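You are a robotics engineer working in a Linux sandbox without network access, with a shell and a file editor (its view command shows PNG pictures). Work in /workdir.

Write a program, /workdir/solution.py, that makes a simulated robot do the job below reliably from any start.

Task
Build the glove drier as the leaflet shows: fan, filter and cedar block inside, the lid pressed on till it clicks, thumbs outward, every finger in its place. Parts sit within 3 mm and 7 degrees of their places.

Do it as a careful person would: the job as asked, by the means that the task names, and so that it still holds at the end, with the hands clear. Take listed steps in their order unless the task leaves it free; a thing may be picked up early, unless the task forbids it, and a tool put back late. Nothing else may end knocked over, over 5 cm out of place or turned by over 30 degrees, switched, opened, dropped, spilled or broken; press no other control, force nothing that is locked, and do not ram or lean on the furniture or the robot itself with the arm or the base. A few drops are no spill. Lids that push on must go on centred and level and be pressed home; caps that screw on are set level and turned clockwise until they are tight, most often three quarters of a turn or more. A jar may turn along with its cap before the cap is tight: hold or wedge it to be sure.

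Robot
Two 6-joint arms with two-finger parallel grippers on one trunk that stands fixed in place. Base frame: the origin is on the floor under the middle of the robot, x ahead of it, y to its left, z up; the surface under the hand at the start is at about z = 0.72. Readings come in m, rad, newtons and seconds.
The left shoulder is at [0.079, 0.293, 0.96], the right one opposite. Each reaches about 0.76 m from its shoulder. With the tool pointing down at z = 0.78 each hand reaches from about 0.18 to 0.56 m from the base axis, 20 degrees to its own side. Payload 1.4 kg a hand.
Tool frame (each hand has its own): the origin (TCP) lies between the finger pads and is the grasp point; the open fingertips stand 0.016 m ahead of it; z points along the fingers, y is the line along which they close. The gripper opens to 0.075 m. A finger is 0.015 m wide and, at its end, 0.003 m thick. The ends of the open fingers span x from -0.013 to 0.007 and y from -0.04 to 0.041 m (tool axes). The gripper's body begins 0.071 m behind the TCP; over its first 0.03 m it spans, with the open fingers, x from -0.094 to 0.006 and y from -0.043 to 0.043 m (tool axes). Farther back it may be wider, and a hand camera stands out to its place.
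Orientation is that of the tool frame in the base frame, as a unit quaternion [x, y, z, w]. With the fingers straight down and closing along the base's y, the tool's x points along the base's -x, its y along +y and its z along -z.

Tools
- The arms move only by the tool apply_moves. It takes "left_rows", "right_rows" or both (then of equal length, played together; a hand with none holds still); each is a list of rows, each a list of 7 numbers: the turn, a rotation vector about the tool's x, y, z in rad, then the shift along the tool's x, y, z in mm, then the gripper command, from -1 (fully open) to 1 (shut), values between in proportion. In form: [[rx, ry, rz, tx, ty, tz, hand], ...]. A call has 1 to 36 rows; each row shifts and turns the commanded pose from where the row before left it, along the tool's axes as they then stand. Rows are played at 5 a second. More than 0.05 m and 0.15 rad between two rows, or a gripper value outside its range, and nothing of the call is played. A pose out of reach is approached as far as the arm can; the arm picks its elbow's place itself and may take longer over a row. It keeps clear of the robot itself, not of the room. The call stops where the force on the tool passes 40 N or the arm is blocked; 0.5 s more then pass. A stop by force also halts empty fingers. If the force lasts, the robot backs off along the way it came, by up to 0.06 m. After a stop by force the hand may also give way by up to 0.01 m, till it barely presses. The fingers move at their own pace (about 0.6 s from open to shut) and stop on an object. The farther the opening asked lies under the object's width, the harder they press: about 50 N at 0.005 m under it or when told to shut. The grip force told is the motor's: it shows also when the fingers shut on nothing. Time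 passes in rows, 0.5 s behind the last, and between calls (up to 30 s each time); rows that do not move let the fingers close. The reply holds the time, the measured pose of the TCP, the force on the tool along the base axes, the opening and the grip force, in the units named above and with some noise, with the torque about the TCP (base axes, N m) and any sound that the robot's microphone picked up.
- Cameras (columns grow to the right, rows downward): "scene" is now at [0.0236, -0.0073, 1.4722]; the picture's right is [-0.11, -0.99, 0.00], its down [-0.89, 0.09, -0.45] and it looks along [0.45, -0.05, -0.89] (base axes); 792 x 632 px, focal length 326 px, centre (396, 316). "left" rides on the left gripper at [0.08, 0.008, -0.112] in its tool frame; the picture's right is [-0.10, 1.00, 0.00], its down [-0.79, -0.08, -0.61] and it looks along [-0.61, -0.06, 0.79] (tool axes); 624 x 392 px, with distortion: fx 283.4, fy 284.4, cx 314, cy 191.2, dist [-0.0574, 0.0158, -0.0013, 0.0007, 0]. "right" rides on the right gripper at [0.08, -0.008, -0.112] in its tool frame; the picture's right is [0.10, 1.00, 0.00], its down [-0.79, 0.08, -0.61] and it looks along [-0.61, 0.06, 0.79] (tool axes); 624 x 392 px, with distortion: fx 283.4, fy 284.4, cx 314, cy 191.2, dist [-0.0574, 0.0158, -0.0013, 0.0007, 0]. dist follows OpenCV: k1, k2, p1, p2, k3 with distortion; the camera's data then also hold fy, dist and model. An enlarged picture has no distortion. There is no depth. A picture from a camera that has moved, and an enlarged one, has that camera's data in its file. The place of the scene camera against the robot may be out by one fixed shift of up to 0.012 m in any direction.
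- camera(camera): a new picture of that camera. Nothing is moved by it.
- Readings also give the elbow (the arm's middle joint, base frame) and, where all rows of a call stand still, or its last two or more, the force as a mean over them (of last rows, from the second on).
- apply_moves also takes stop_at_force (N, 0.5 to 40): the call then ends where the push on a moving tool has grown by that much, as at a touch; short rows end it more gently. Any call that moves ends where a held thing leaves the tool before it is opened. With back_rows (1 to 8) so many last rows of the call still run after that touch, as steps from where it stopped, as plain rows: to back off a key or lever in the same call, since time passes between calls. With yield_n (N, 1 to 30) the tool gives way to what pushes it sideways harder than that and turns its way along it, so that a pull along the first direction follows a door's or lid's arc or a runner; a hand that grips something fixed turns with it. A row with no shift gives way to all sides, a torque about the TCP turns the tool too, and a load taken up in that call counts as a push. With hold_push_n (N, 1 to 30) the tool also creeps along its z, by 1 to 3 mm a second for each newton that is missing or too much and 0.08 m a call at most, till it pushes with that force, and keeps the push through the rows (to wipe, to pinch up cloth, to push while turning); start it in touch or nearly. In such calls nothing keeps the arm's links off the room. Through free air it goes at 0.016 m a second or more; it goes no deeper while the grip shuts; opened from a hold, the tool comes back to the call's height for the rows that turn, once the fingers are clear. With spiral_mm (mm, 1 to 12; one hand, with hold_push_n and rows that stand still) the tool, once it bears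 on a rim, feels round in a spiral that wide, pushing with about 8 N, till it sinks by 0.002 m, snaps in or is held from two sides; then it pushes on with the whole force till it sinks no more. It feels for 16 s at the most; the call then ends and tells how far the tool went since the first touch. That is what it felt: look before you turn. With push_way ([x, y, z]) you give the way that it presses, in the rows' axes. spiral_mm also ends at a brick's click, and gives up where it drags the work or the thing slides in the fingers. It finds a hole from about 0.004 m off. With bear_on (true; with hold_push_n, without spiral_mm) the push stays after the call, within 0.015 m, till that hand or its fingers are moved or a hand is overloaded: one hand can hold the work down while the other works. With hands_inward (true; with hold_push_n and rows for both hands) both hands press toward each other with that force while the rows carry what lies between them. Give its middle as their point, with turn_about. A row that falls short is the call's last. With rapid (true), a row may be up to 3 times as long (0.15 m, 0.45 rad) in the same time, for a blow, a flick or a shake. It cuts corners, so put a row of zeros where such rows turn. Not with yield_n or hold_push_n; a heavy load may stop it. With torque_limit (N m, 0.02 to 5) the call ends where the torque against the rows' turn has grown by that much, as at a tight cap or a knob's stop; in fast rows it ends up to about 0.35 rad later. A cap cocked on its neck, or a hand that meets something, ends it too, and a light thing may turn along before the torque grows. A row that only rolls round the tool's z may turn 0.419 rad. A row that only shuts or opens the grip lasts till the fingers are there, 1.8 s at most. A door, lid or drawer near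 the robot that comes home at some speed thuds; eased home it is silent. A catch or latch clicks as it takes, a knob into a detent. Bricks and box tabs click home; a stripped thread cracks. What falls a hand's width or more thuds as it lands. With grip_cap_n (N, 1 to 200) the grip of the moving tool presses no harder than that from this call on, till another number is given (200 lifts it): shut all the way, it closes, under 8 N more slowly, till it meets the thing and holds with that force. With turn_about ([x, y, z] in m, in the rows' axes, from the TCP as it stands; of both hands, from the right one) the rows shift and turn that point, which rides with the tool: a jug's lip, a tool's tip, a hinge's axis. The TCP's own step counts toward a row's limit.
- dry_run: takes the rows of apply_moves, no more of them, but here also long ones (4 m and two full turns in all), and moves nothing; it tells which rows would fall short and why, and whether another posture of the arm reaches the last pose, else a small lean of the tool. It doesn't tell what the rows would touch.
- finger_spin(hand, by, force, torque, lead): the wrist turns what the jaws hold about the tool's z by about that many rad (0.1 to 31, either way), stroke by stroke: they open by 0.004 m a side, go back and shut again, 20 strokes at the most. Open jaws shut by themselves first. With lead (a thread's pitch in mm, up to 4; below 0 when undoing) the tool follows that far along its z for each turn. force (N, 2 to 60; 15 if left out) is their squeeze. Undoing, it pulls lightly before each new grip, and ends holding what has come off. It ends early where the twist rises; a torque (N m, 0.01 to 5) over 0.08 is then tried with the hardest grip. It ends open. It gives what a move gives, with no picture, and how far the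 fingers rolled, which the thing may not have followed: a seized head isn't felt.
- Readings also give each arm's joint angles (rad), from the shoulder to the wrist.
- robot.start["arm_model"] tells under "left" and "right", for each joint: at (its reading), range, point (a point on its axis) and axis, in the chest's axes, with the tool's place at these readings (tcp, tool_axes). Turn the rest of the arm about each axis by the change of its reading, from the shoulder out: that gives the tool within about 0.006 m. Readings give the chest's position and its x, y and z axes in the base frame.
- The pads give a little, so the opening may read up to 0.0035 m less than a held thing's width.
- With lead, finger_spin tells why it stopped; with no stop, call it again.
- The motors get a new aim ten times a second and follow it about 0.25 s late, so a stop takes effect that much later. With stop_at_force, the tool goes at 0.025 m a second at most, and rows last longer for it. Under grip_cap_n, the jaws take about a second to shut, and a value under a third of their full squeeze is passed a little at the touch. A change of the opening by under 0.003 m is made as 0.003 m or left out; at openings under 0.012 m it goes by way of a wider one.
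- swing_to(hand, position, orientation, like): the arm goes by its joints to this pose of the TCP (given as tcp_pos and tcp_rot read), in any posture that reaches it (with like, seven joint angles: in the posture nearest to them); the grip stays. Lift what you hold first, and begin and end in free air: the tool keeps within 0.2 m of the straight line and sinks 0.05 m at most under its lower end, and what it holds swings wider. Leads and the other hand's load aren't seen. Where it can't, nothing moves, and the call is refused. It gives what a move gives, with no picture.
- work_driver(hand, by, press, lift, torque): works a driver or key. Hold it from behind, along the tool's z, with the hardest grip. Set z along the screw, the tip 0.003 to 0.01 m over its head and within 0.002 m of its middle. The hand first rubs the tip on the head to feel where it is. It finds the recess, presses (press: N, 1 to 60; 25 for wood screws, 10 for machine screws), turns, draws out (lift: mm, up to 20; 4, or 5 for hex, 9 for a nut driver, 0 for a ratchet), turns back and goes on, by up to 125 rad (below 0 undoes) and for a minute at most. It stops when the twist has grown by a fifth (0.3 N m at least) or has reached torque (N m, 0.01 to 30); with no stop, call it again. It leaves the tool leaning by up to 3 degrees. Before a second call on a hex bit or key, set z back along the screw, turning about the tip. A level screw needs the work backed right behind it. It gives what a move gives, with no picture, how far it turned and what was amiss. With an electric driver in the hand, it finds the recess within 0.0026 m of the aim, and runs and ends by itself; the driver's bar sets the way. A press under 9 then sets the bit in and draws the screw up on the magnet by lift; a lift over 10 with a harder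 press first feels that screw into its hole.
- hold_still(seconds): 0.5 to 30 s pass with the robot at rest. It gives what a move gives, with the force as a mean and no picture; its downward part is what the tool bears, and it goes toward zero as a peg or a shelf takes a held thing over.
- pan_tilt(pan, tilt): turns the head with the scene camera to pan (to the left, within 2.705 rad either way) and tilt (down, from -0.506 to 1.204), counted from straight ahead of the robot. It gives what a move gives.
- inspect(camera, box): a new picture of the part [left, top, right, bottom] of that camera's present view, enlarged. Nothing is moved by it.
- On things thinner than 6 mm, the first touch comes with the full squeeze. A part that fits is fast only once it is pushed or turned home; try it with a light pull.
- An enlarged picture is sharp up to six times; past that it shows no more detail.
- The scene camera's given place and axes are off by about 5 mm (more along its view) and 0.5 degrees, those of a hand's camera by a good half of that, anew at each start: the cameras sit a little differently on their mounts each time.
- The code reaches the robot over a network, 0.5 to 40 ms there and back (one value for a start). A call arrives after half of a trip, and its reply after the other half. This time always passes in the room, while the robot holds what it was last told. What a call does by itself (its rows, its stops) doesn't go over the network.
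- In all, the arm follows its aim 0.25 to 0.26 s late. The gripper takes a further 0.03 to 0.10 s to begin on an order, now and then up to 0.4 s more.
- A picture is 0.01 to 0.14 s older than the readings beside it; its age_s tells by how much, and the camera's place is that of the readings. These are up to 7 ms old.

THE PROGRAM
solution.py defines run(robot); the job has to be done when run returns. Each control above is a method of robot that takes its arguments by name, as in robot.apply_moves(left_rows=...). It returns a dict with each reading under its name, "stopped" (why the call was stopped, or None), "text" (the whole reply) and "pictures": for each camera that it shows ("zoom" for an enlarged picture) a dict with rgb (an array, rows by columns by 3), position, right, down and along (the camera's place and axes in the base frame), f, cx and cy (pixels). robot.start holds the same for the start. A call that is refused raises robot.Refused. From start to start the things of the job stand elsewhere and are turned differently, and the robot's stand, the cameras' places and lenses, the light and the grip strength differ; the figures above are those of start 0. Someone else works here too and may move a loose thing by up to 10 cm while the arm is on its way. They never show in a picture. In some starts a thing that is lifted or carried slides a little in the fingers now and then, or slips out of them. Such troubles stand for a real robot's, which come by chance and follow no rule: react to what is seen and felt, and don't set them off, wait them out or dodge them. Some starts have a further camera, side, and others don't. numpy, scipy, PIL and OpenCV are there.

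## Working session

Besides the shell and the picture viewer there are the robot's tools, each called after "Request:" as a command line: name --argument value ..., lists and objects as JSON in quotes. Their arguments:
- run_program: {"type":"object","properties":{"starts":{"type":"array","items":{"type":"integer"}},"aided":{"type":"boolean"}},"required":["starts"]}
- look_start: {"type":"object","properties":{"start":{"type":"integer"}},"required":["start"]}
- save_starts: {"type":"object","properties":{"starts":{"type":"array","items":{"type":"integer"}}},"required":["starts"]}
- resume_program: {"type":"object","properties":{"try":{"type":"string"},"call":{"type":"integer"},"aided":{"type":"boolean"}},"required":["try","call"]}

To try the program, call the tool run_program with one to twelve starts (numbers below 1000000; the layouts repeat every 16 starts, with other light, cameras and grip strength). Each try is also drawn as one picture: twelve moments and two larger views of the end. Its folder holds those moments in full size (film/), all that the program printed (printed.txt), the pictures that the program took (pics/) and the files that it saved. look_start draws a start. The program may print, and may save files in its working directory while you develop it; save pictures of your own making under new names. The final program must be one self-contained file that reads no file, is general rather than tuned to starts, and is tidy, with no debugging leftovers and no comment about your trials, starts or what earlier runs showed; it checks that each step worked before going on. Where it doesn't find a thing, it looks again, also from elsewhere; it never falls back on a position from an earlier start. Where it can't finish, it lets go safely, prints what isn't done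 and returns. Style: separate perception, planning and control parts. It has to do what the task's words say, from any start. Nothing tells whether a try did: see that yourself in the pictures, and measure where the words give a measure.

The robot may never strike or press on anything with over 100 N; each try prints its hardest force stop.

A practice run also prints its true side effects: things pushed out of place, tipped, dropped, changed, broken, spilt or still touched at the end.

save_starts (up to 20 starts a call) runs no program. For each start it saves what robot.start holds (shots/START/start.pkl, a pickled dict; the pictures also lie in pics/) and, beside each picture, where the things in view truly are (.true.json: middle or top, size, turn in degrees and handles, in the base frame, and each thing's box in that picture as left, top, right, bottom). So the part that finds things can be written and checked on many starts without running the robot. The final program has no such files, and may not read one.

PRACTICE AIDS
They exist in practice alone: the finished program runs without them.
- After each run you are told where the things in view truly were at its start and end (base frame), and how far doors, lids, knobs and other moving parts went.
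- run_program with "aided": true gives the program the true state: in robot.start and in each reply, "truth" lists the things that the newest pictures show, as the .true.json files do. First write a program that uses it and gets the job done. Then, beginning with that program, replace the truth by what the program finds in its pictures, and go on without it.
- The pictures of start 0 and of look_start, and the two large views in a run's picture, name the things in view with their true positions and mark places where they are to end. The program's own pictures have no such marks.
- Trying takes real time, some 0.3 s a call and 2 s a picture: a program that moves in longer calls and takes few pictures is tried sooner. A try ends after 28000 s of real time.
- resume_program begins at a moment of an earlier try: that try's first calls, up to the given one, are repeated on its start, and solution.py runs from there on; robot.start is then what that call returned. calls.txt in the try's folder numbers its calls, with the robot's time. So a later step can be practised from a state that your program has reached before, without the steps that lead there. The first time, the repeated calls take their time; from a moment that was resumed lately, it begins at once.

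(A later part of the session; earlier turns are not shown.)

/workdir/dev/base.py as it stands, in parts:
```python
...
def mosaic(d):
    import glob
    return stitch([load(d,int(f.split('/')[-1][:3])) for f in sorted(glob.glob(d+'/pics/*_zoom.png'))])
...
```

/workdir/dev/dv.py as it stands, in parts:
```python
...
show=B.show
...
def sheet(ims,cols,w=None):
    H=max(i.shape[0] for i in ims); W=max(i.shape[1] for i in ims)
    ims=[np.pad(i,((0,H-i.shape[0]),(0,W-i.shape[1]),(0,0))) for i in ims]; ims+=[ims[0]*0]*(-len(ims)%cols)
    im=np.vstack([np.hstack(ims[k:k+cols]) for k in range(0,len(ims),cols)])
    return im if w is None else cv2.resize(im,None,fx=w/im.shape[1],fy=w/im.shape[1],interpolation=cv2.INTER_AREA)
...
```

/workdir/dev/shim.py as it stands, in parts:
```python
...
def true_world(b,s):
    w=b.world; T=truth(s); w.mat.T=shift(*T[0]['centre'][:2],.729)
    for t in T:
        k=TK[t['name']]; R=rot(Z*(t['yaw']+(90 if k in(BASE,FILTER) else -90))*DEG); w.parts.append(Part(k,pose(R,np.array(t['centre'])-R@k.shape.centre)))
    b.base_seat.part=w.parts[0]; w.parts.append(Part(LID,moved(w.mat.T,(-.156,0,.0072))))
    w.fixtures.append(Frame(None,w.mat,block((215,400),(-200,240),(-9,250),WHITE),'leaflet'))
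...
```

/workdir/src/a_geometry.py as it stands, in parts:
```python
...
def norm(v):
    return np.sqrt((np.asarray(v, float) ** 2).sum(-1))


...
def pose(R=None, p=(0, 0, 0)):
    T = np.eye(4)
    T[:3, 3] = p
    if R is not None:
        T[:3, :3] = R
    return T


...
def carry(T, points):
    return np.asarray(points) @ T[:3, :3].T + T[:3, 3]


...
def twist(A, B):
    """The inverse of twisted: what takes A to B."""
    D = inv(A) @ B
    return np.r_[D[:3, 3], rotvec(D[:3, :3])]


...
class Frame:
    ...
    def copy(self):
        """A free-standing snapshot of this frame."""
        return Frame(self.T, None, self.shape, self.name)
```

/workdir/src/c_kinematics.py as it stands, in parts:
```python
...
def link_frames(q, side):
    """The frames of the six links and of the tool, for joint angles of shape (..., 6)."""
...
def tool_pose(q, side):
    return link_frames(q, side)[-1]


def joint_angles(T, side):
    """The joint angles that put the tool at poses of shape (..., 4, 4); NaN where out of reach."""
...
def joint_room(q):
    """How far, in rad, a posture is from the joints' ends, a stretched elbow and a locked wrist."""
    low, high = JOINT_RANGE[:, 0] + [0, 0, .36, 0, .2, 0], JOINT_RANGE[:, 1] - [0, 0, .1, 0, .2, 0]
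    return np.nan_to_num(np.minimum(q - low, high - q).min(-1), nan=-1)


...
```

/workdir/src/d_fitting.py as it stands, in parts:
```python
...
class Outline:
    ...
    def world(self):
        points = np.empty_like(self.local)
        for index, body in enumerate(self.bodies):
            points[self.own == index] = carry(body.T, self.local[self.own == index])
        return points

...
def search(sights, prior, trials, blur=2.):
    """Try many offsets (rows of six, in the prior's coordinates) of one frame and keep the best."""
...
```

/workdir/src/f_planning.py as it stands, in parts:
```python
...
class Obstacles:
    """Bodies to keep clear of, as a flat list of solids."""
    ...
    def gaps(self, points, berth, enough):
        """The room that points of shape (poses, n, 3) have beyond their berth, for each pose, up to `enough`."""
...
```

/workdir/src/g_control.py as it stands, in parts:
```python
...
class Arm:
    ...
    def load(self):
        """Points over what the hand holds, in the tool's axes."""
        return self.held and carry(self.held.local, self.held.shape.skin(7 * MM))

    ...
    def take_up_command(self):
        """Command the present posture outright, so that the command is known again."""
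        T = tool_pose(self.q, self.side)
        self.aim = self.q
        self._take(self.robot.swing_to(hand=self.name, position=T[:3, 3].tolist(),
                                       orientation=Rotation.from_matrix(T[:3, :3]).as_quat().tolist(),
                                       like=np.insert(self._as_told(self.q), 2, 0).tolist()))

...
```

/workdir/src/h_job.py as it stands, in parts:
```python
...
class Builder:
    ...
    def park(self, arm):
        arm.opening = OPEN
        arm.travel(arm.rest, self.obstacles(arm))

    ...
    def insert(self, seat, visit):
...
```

```bash
cd /workdir; cat > solution.py <<'E'
import sys; sys.path.insert(0,'/workdir/dev')
from shim import *
def run(robot):
    b=Builder(robot); true_world(b,0)
    for arm in b.arms: b.park(arm); arm.take_up_command()
    rng=np.random.default_rng(1); out=[]; O=Obstacles(b.world.fixtures[:1]); t0=time.time()
    while len(out)<900 and time.time()-t0<420:
        arm=b.arms[len(out)%2]; p=rng.uniform((.15,-.15,.735),(.36,.56,.92))*[1,arm.side,1]
        w=rng.normal(size=3)*[.5,.5,0]; T=pose(rot(w)@rot(Z*rng.uniform(-3.14,3.14))@DOWNWARD,p); q=joint_angles(T,arm.side)
        if joint_room(q)<.05: continue
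        F=link_frames(q,arm.side); g=O.gaps(carry(T,HAND_POINTS+np.outer(HAND_RIDES,Y)*.0375)[None],0.,.2)[0]
        if g<0 or (g>.05 and rng.random()>.12): continue
        s=twist(tool_pose(arm.aim,arm.side),T)
        try: r=robot.dry_run(**{arm.name+'_rows':[[*map(float,s[3:]),*map(float,s[:3]*1000),-1.]]}); txt=r['text']
        except robot.Refused as e: txt='REF '+str(e)
        out.append((arm.side,q,g,txt))
    pickle.dump(out,open('dry.pkl','wb')); print(len(out),list(r))
E
```

```text
(no output)
```

Request:
run_program --starts '[0]'

```text
start 0: the program ran to its end; ended at 41 s after 904 calls; force stops 0; side effects: none; picture: runs/018_start0/film.png
truly, at the start (base frame, m): glove drier base middle [0.47, 0.0, 0.752], turned -90.0 degrees; fan wheel middle [0.417, 0.377, 0.741], turned 118.0 degrees; air filter middle [0.407, -0.45, 0.743], turned -176.0 degrees; cedar block middle [0.262, -0.438, 0.741], turned -174.0 degrees; wrist tube middle [0.248, 0.256, 0.758], turned 47.0 degrees; drier palm middle [0.303, 0.202, 0.768], turned 180.0 degrees; little finger tube middle [0.615, 0.081, 0.745], turned -97.0 degrees; medium finger tube middle [0.33, 0.286, 0.761], turned 118.0 degrees; long finger tube middle [0.525, 0.195, 0.766], turned -90.0 degrees; medium finger tube middle [0.589, -0.013, 0.752], turned 60.0 degrees; thumb tube middle [0.302, 0.339, 0.753], turned 152.0 degrees; wrist tube middle [0.254, -0.376, 0.758], turned 45.0 degrees; drier palm middle [0.392, -0.288, 0.768], turned 68.0 degrees; little finger tube middle [0.422, -0.165, 0.754], turned 26.0 degrees; medium finger tube middle [0.575, 0.128, 0.761], turned -97.0 degrees; long finger tube middle [0.525, -0.395, 0.766], turned -90.0 degrees
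truly, at the end (base frame, m): glove drier base middle [0.47, 0.0, 0.752], turned -90.0 degrees; fan wheel middle [0.417, 0.377, 0.741], turned 118.0 degrees; air filter middle [0.407, -0.45, 0.743], turned -176.0 degrees; cedar block middle [0.262, -0.438, 0.741], turned -174.0 degrees; wrist tube middle [0.248, 0.256, 0.758], turned 47.0 degrees; drier palm middle [0.303, 0.202, 0.768], turned 180.0 degrees; little finger tube middle [0.615, 0.081, 0.745], turned -97.0 degrees; medium finger tube middle [0.33, 0.286, 0.761], turned 118.0 degrees; long finger tube middle [0.525, 0.195, 0.766], turned -90.0 degrees; medium finger tube middle [0.589, -0.013, 0.752], turned 60.0 degrees; thumb tube middle [0.302, 0.339, 0.753], turned 152.0 degrees; wrist tube middle [0.254, -0.376, 0.758], turned 45.0 degrees; drier palm middle [0.392, -0.288, 0.768], turned 68.0 degrees; little finger tube middle [0.422, -0.165, 0.754], turned 26.0 degrees; medium finger tube middle [0.575, 0.128, 0.761], turned -97.0 degrees; long finger tube middle [0.525, -0.395, 0.766], turned -90.0 degrees
900 ['stopped', 'text', 'every row is in reach', 'pictures']
```

```bash
cd /tmp/w; cat > t12.py <<'E'
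import sys; sys.path.insert(0,'/workdir/dev')
from shim import *
import re,collections
D=pickle.load(open('/workdir/runs/018_start0/dry.pkl','rb'))
c=collections.Counter(re.sub(r'-?[\d.]+','#',d[3])[:230] for d in D)
for k,v in c.most_common(8): print(v,repr(k))
g=np.array([d[2] for d in D]); bad=np.array(['body' in d[3] for d in D])
for lo in range(0,70,7): m=(g*1000>=lo)&(g*1000<lo+7); print(lo,m.sum(),bad[m].sum())
print((g>.07).sum(),bad[g>.07].sum())
E
python t12.py
```

```text
756 'every row is in reach'
33 "left hand would fall short: row # (row #: the arm would meet the robot's body; short by # m and # rad; no clear posture reaches the last pose from here; it does with the tool turned by [#, #, #] rad about the base axes)"
31 "right hand would fall short: row # (row #: the arm would meet the robot's body; short by # m and # rad; no clear posture reaches the last pose from here; it does with the tool turned by [#, #, #] rad about the base axes)"
15 "left hand would fall short: row # (row #: the arm would meet the robot's body; short by # m and # rad; another posture of the arm reaches the last pose)"
14 "right hand would fall short: row # (row #: the arm would meet the robot's body; short by # m and # rad; no clear posture reaches the last pose from here)"
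14 "left hand would fall short: row # (row #: the arm would meet the robot's body; short by # m and # rad; no clear posture reaches the last pose from here)"
12 "right hand would fall short: row # (row #: the arm would meet the robot's body; short by # m and # rad; another posture of the arm reaches the last pose)"
11 'right hand would fall short: row # (row #: joint # at its end (# is at the shoulder); short by # m and # rad; another posture of the arm reaches the last pose)'
0 104 50
7 105 30
14 104 14
21 123 12
28 108 7
35 123 4
42 106 2
49 17 0
56 13 0
63 17 0
80 0
```

```bash
cd /tmp/w; cat > t13.py <<'E'
import sys; sys.path.insert(0,'/workdir/dev')
from shim import *
import re
D=pickle.load(open('/workdir/runs/018_start0/dry.pkl','rb'))
D=[d for d in D if 'joint' not in d[3] and 'another posture' not in d[3]]
bad=np.array(['body' in d[3] for d in D]); Fs=[link_frames(d[1],d[0]) for d in D]
def dist(P,lo=(-.3,-.407,.82),hi=(.15,.407,.893)): 
    e=np.maximum(np.maximum(np.array(lo)-P,P-np.array(hi)),0); return norm(e)
T=np.array([F[6] for F in Fs])
# greedy sphere cover: points in tool axes whose distance to the plate separates the classes
G=np.stack(np.meshgrid(np.arange(-.1,.121,.01),[0,-.02,.02,-.04,.04],np.arange(-.26,.021,.01)),-1).reshape(-1,3)
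for lo,hi in [((-.3,-.407,.82),(.15,.407,.893)),((-.3,-.407,.0),(.15,.407,.893)),((-.3,-.407,.87),(.15,.407,.893)),((-.3,-.407,.85),(.15,.407,.893))]:
    d=dist(np.einsum('nij,pj->npi',T[:,:3,:3],G)+T[:,None,:3,3],lo,hi); r=d[~bad].min(0); left=bad.copy(); res=[]
    for k in range(5):
        hit=(d[left]<r).sum(0); j=hit.argmax(); res.append((G[j].round(2).tolist(),round(float(r[j]),3),int(hit[j]))); left&=~(d[:,j]<r[j])
    print(lo,bad.sum(),left.sum(),res)
E
python t13.py
```

```text
(-0.3, -0.407, 0.82) 92 56 [([-0.02, 0.0, -0.08], 0.066, 14), ([-0.07, 0.0, -0.25], 0.025, 7), ([0.02, -0.02, -0.01], 0.015, 6), ([-0.01, 0.04, -0.05], 0.031, 6), ([0.06, 0.0, -0.16], 0.034, 3)]
(-0.3, -0.407, 0.0) 92 50 [([-0.02, 0.0, -0.08], 0.066, 14), ([-0.01, 0.04, -0.03], 0.026, 9), ([-0.0, -0.04, 0.01], 0.01, 8), ([-0.1, 0.0, -0.26], 0.017, 7), ([0.11, 0.0, -0.16], 0.011, 4)]
(-0.3, -0.407, 0.87) 92 66 [([-0.02, 0.0, -0.08], 0.066, 10), ([-0.01, 0.0, -0.21], 0.039, 6), ([-0.01, 0.04, -0.05], 0.031, 4), ([0.02, 0.0, -0.04], 0.021, 3), ([0.03, 0.04, -0.07], 0.017, 3)]
(-0.3, -0.407, 0.85) 92 62 [([-0.02, 0.0, -0.09], 0.066, 13), ([-0.02, 0.0, -0.21], 0.036, 5), ([-0.01, 0.04, -0.03], 0.026, 5), ([0.02, 0.0, -0.04], 0.021, 4), ([-0.1, -0.04, -0.15], 0.015, 3)]
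```

```bash
cd /tmp/w; cat >> t13.py <<'E'
print()
sh=np.array([float(re.search(r'short by ([\d.]+) m',d[3]).group(1)) if b else 0 for d,b in zip(D,bad)])
for i in np.argsort(-np.array([d[2] for d in D])*bad)[:22]:
    d=D[i]; P=HAND_POINTS+np.outer(HAND_RIDES,Y)*.0375; W=carry(T[i],P); j=dist(W).argmin()
    print(d[0],d[1].round(2),'g',round(d[2]*1000),'short',sh[i],'tool',(P[j]*1000).round(),'at',(W[j]*1000).round(),'wrist',(Fs[i][4][:3,3]*1000).round())
E
python t13.py | tail -22
```

```text
-1 [-0.11 -0.23  2.52  0.81  1.4  -0.15] g 46 short 0.047 tool [  8.  51. -28.] at [ 199. -249.  895.] wrist [ 246. -320. 1026.]
-1 [ 1.17  0.83  2.33 -1.37  2.78 -1.6 ] g 36 short 0.007 tool [ -29.   26. -170.] at [186.  -5. 855.] wrist [193.  16. 877.]
-1 [ 1.3   1.46  0.82  0.68  2.57 -1.15] g 35 short 0.034 tool [ -29.   26. -170.] at [192. 172. 801.] wrist [202. 201. 802.]
1 [ 0.04 -0.25  2.52  0.79  2.06  0.26] g 33 short 0.051 tool [104.  28. -96.] at [119. 327. 926.] wrist [ 247.  307. 1030.]
1 [ 1.63 -0.    2.54  0.68  2.27 -0.03] g 29 short 0.049 tool [ 72.  28. -96.] at [ 81. 382. 922.] wrist [ 47. 502. 983.]
1 [-1.29  1.14  1.74 -0.26  0.52  1.76] g 29 short 0.136 tool [ -15.  -10. -170.] at [183. -79. 807.] wrist [ 177. -100.  784.]
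-1 [ 0.2  -0.53  2.59  0.76  1.13 -0.1 ] g 27 short 0.078 tool [ 7. 41.  8.] at [ 183. -165.  902.] wrist [ 211. -269. 1055.]
-1 [-0.92  0.6   1.95  1.23  1.79  1.1 ] g 26 short 0.03 tool [  6. -40.  15.] at [ 142. -433.  838.] wrist [ 248. -548.  949.]
-1 [ 0.73 -0.37  2.43  1.01  1.99  0.31] g 23 short 0.041 tool [  8.  46. -17.] at [ 177. -204.  907.] wrist [ 190. -184. 1071.]
1 [ 0.2   0.04  2.44  1.38  1.86 -1.37] g 22 short 0.018 tool [ -6. -38.  14.] at [172. 226. 872.] wrist [ 236.  336. 1011.]
1 [ 0.38 -0.3   2.48  1.21  2.18  0.67] g 19 short 0.033 tool [  7.  38. -10.] at [170. 302. 895.] wrist [ 207.  359. 1050.]
1 [ 1.06  0.69  2.08  1.06  1.6  -1.95] g 18 short 0.072 tool [-47.  53. -35.] at [159. 433. 831.] wrist [201. 549. 900.]
-1 [ 1.06  0.92  1.8   1.21  2.04 -0.62] g 18 short 0.007 tool [-44.  62. -66.] at [ 172. -102.  815.] wrist [222. -10. 869.]
1 [0.77 0.54 2.16 0.99 1.43 1.58] g 18 short 0.08 tool [-47. -53. -35.] at [166. 425. 844.] wrist [259. 492. 928.]
-1 [0.43 0.41 2.31 0.77 1.37 0.97] g 16 short 0.022 tool [  7. -44. -10.] at [ 169. -198.  815.] wrist [ 292. -194.  933.]
-1 [-0.77  0.85  2.07  0.88  1.6   0.61] g 16 short 0.121 tool [  9. -61. -56.] at [ 157. -426.  810.] wrist [ 265. -500.  851.]
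-1 [ 0.46  1.04  2.7  -0.32  2.74 -1.9 ] g 15 short 0.012 tool [ -44.   30. -170.] at [ 163. -249.  805.] wrist [ 185. -238.  787.]
1 [0.56 0.44 2.37 0.56 1.3  1.06] g 15 short 0.039 tool [  9. -61. -56.] at [165. 419. 833.] wrist [273. 433. 915.]
1 [0.39 0.88 2.26 0.67 0.6  0.82] g 15 short 0.103 tool [ -1. -61. -65.] at [160. 425. 819.] wrist [281. 392. 825.]
-1 [0.76 1.04 1.54 1.4  1.26 1.08] g 13 short 0.071 tool [  7. -42.   6.] at [164. -96. 808.] wrist [331. -44. 867.]
-1 [ 0.85  0.33  2.43  0.63  1.96 -0.6 ] g 13 short 0.012 tool [  8.  62. -66.] at [ 163. -210.  855.] wrist [ 215. -123.  934.]
1 [-0.13  0.26  2.57  0.62  1.48 -1.64] g 12 short 0.051 tool [  9.  61. -56.] at [162. 239. 838.] wrist [257. 275. 930.]
```

```bash
cd /workdir
cd /tmp/w; cat > t14.py <<'E'
import sys; sys.path.insert(0,'/workdir/dev')
from shim import *
ims=[]
for s in (3,13):
    m=B.mosaic(f'/workdir/runs/004_start{s}'); print(m.img.shape,m.f); ims.append(cv2.resize(m.img,None,fx=1400/m.img.shape[1],fy=1400/m.img.shape[1],interpolation=cv2.INTER_AREA))
show(sheet(ims,1))
E
python t14.py
```

```text
(1892, 4452, 3) 2324.1
(1892, 4368, 3) 2237.1
```

View /tmp/a.png

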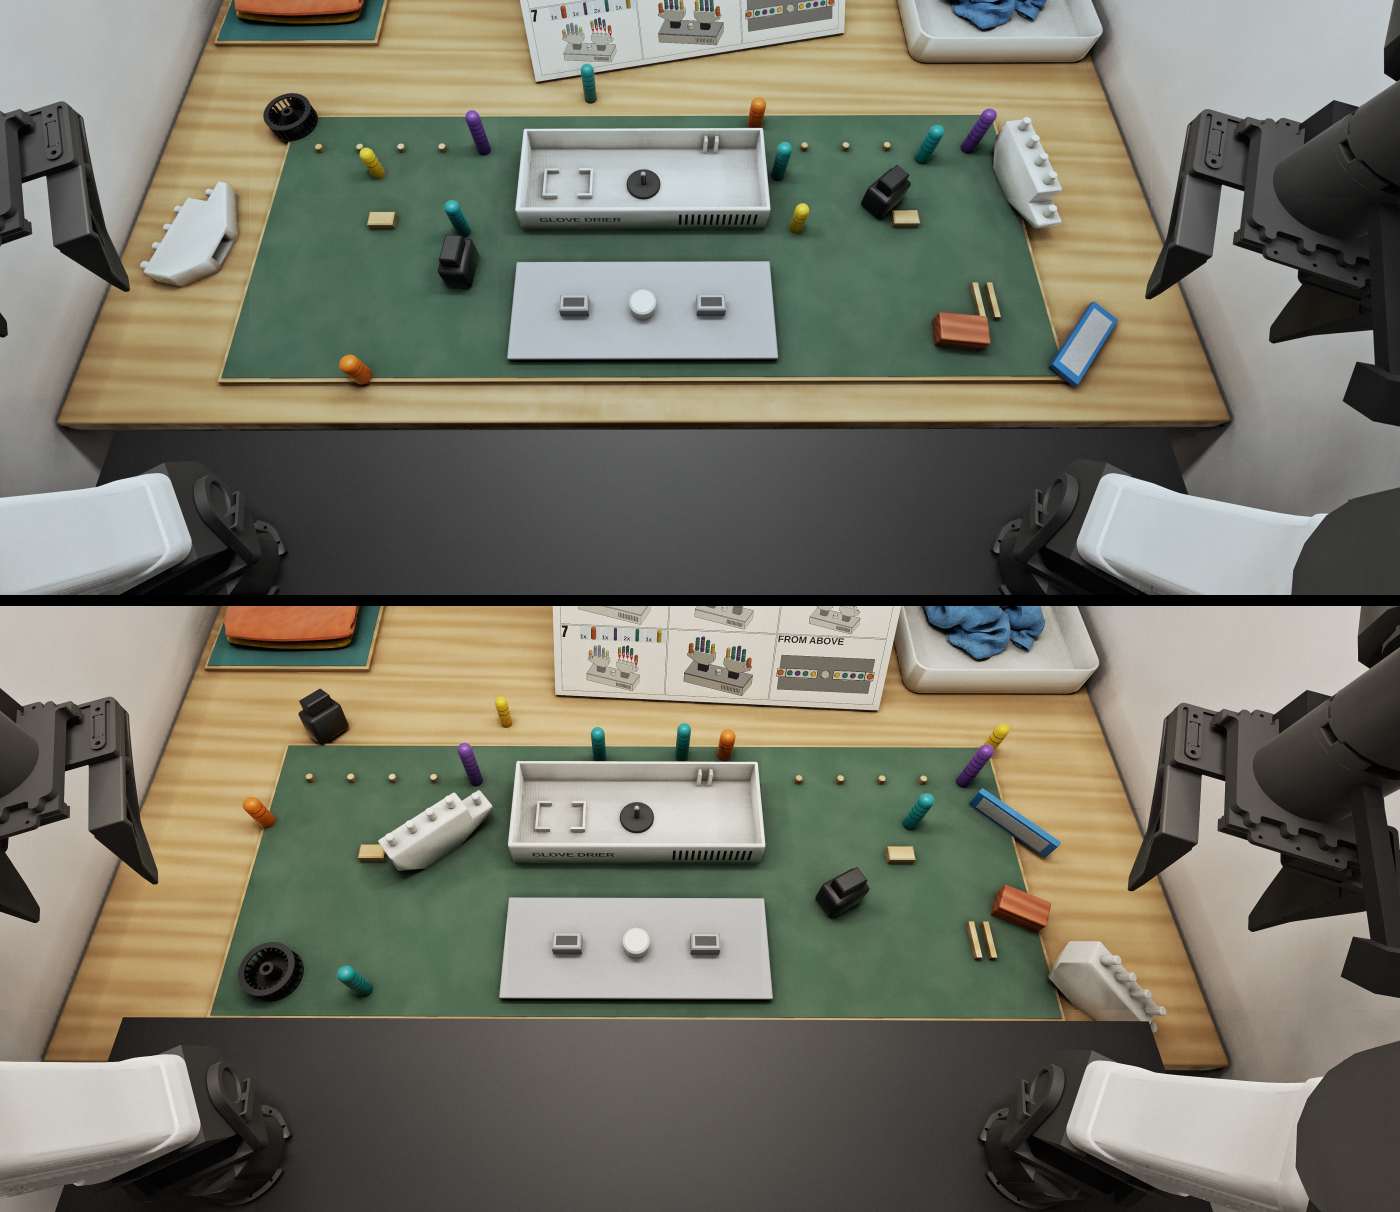

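```bash
cd /workdir; wc -l src/*.py dev/*.py; ls runs
```

```text
   266 src/a_geometry.py
   209 src/b_models.py
   148 src/c_kinematics.py
   291 src/d_fitting.py
    81 src/e1_world.py
   254 src/f_planning.py
   211 src/g_control.py
   165 src/h_job.py
    50 dev/ba.py
   141 dev/base.py
    24 dev/dv.py
    14 dev/jl.py
     9 dev/jw.py
    12 dev/p1.py
    42 dev/pshapes.py
    64 dev/shim.py
    12 dev/sol_insert.py
    24 dev/t1.py
    34 dev/t2.py
    28 dev/t3.py
    15 dev/t4.py
    23 dev/t5.py
    24 dev/t6.py
    34 dev/t7.py
    20 dev/t8.py
  2195 total
002_start0
003_start0
004_start0
004_start13
004_start3
005_start0
006_start0
007_start16
008_start0
009_start0
010_start0
011_start0
012_start0
013_start0
014_start0
015_start0
016_start0
017_start0
018_start0
```

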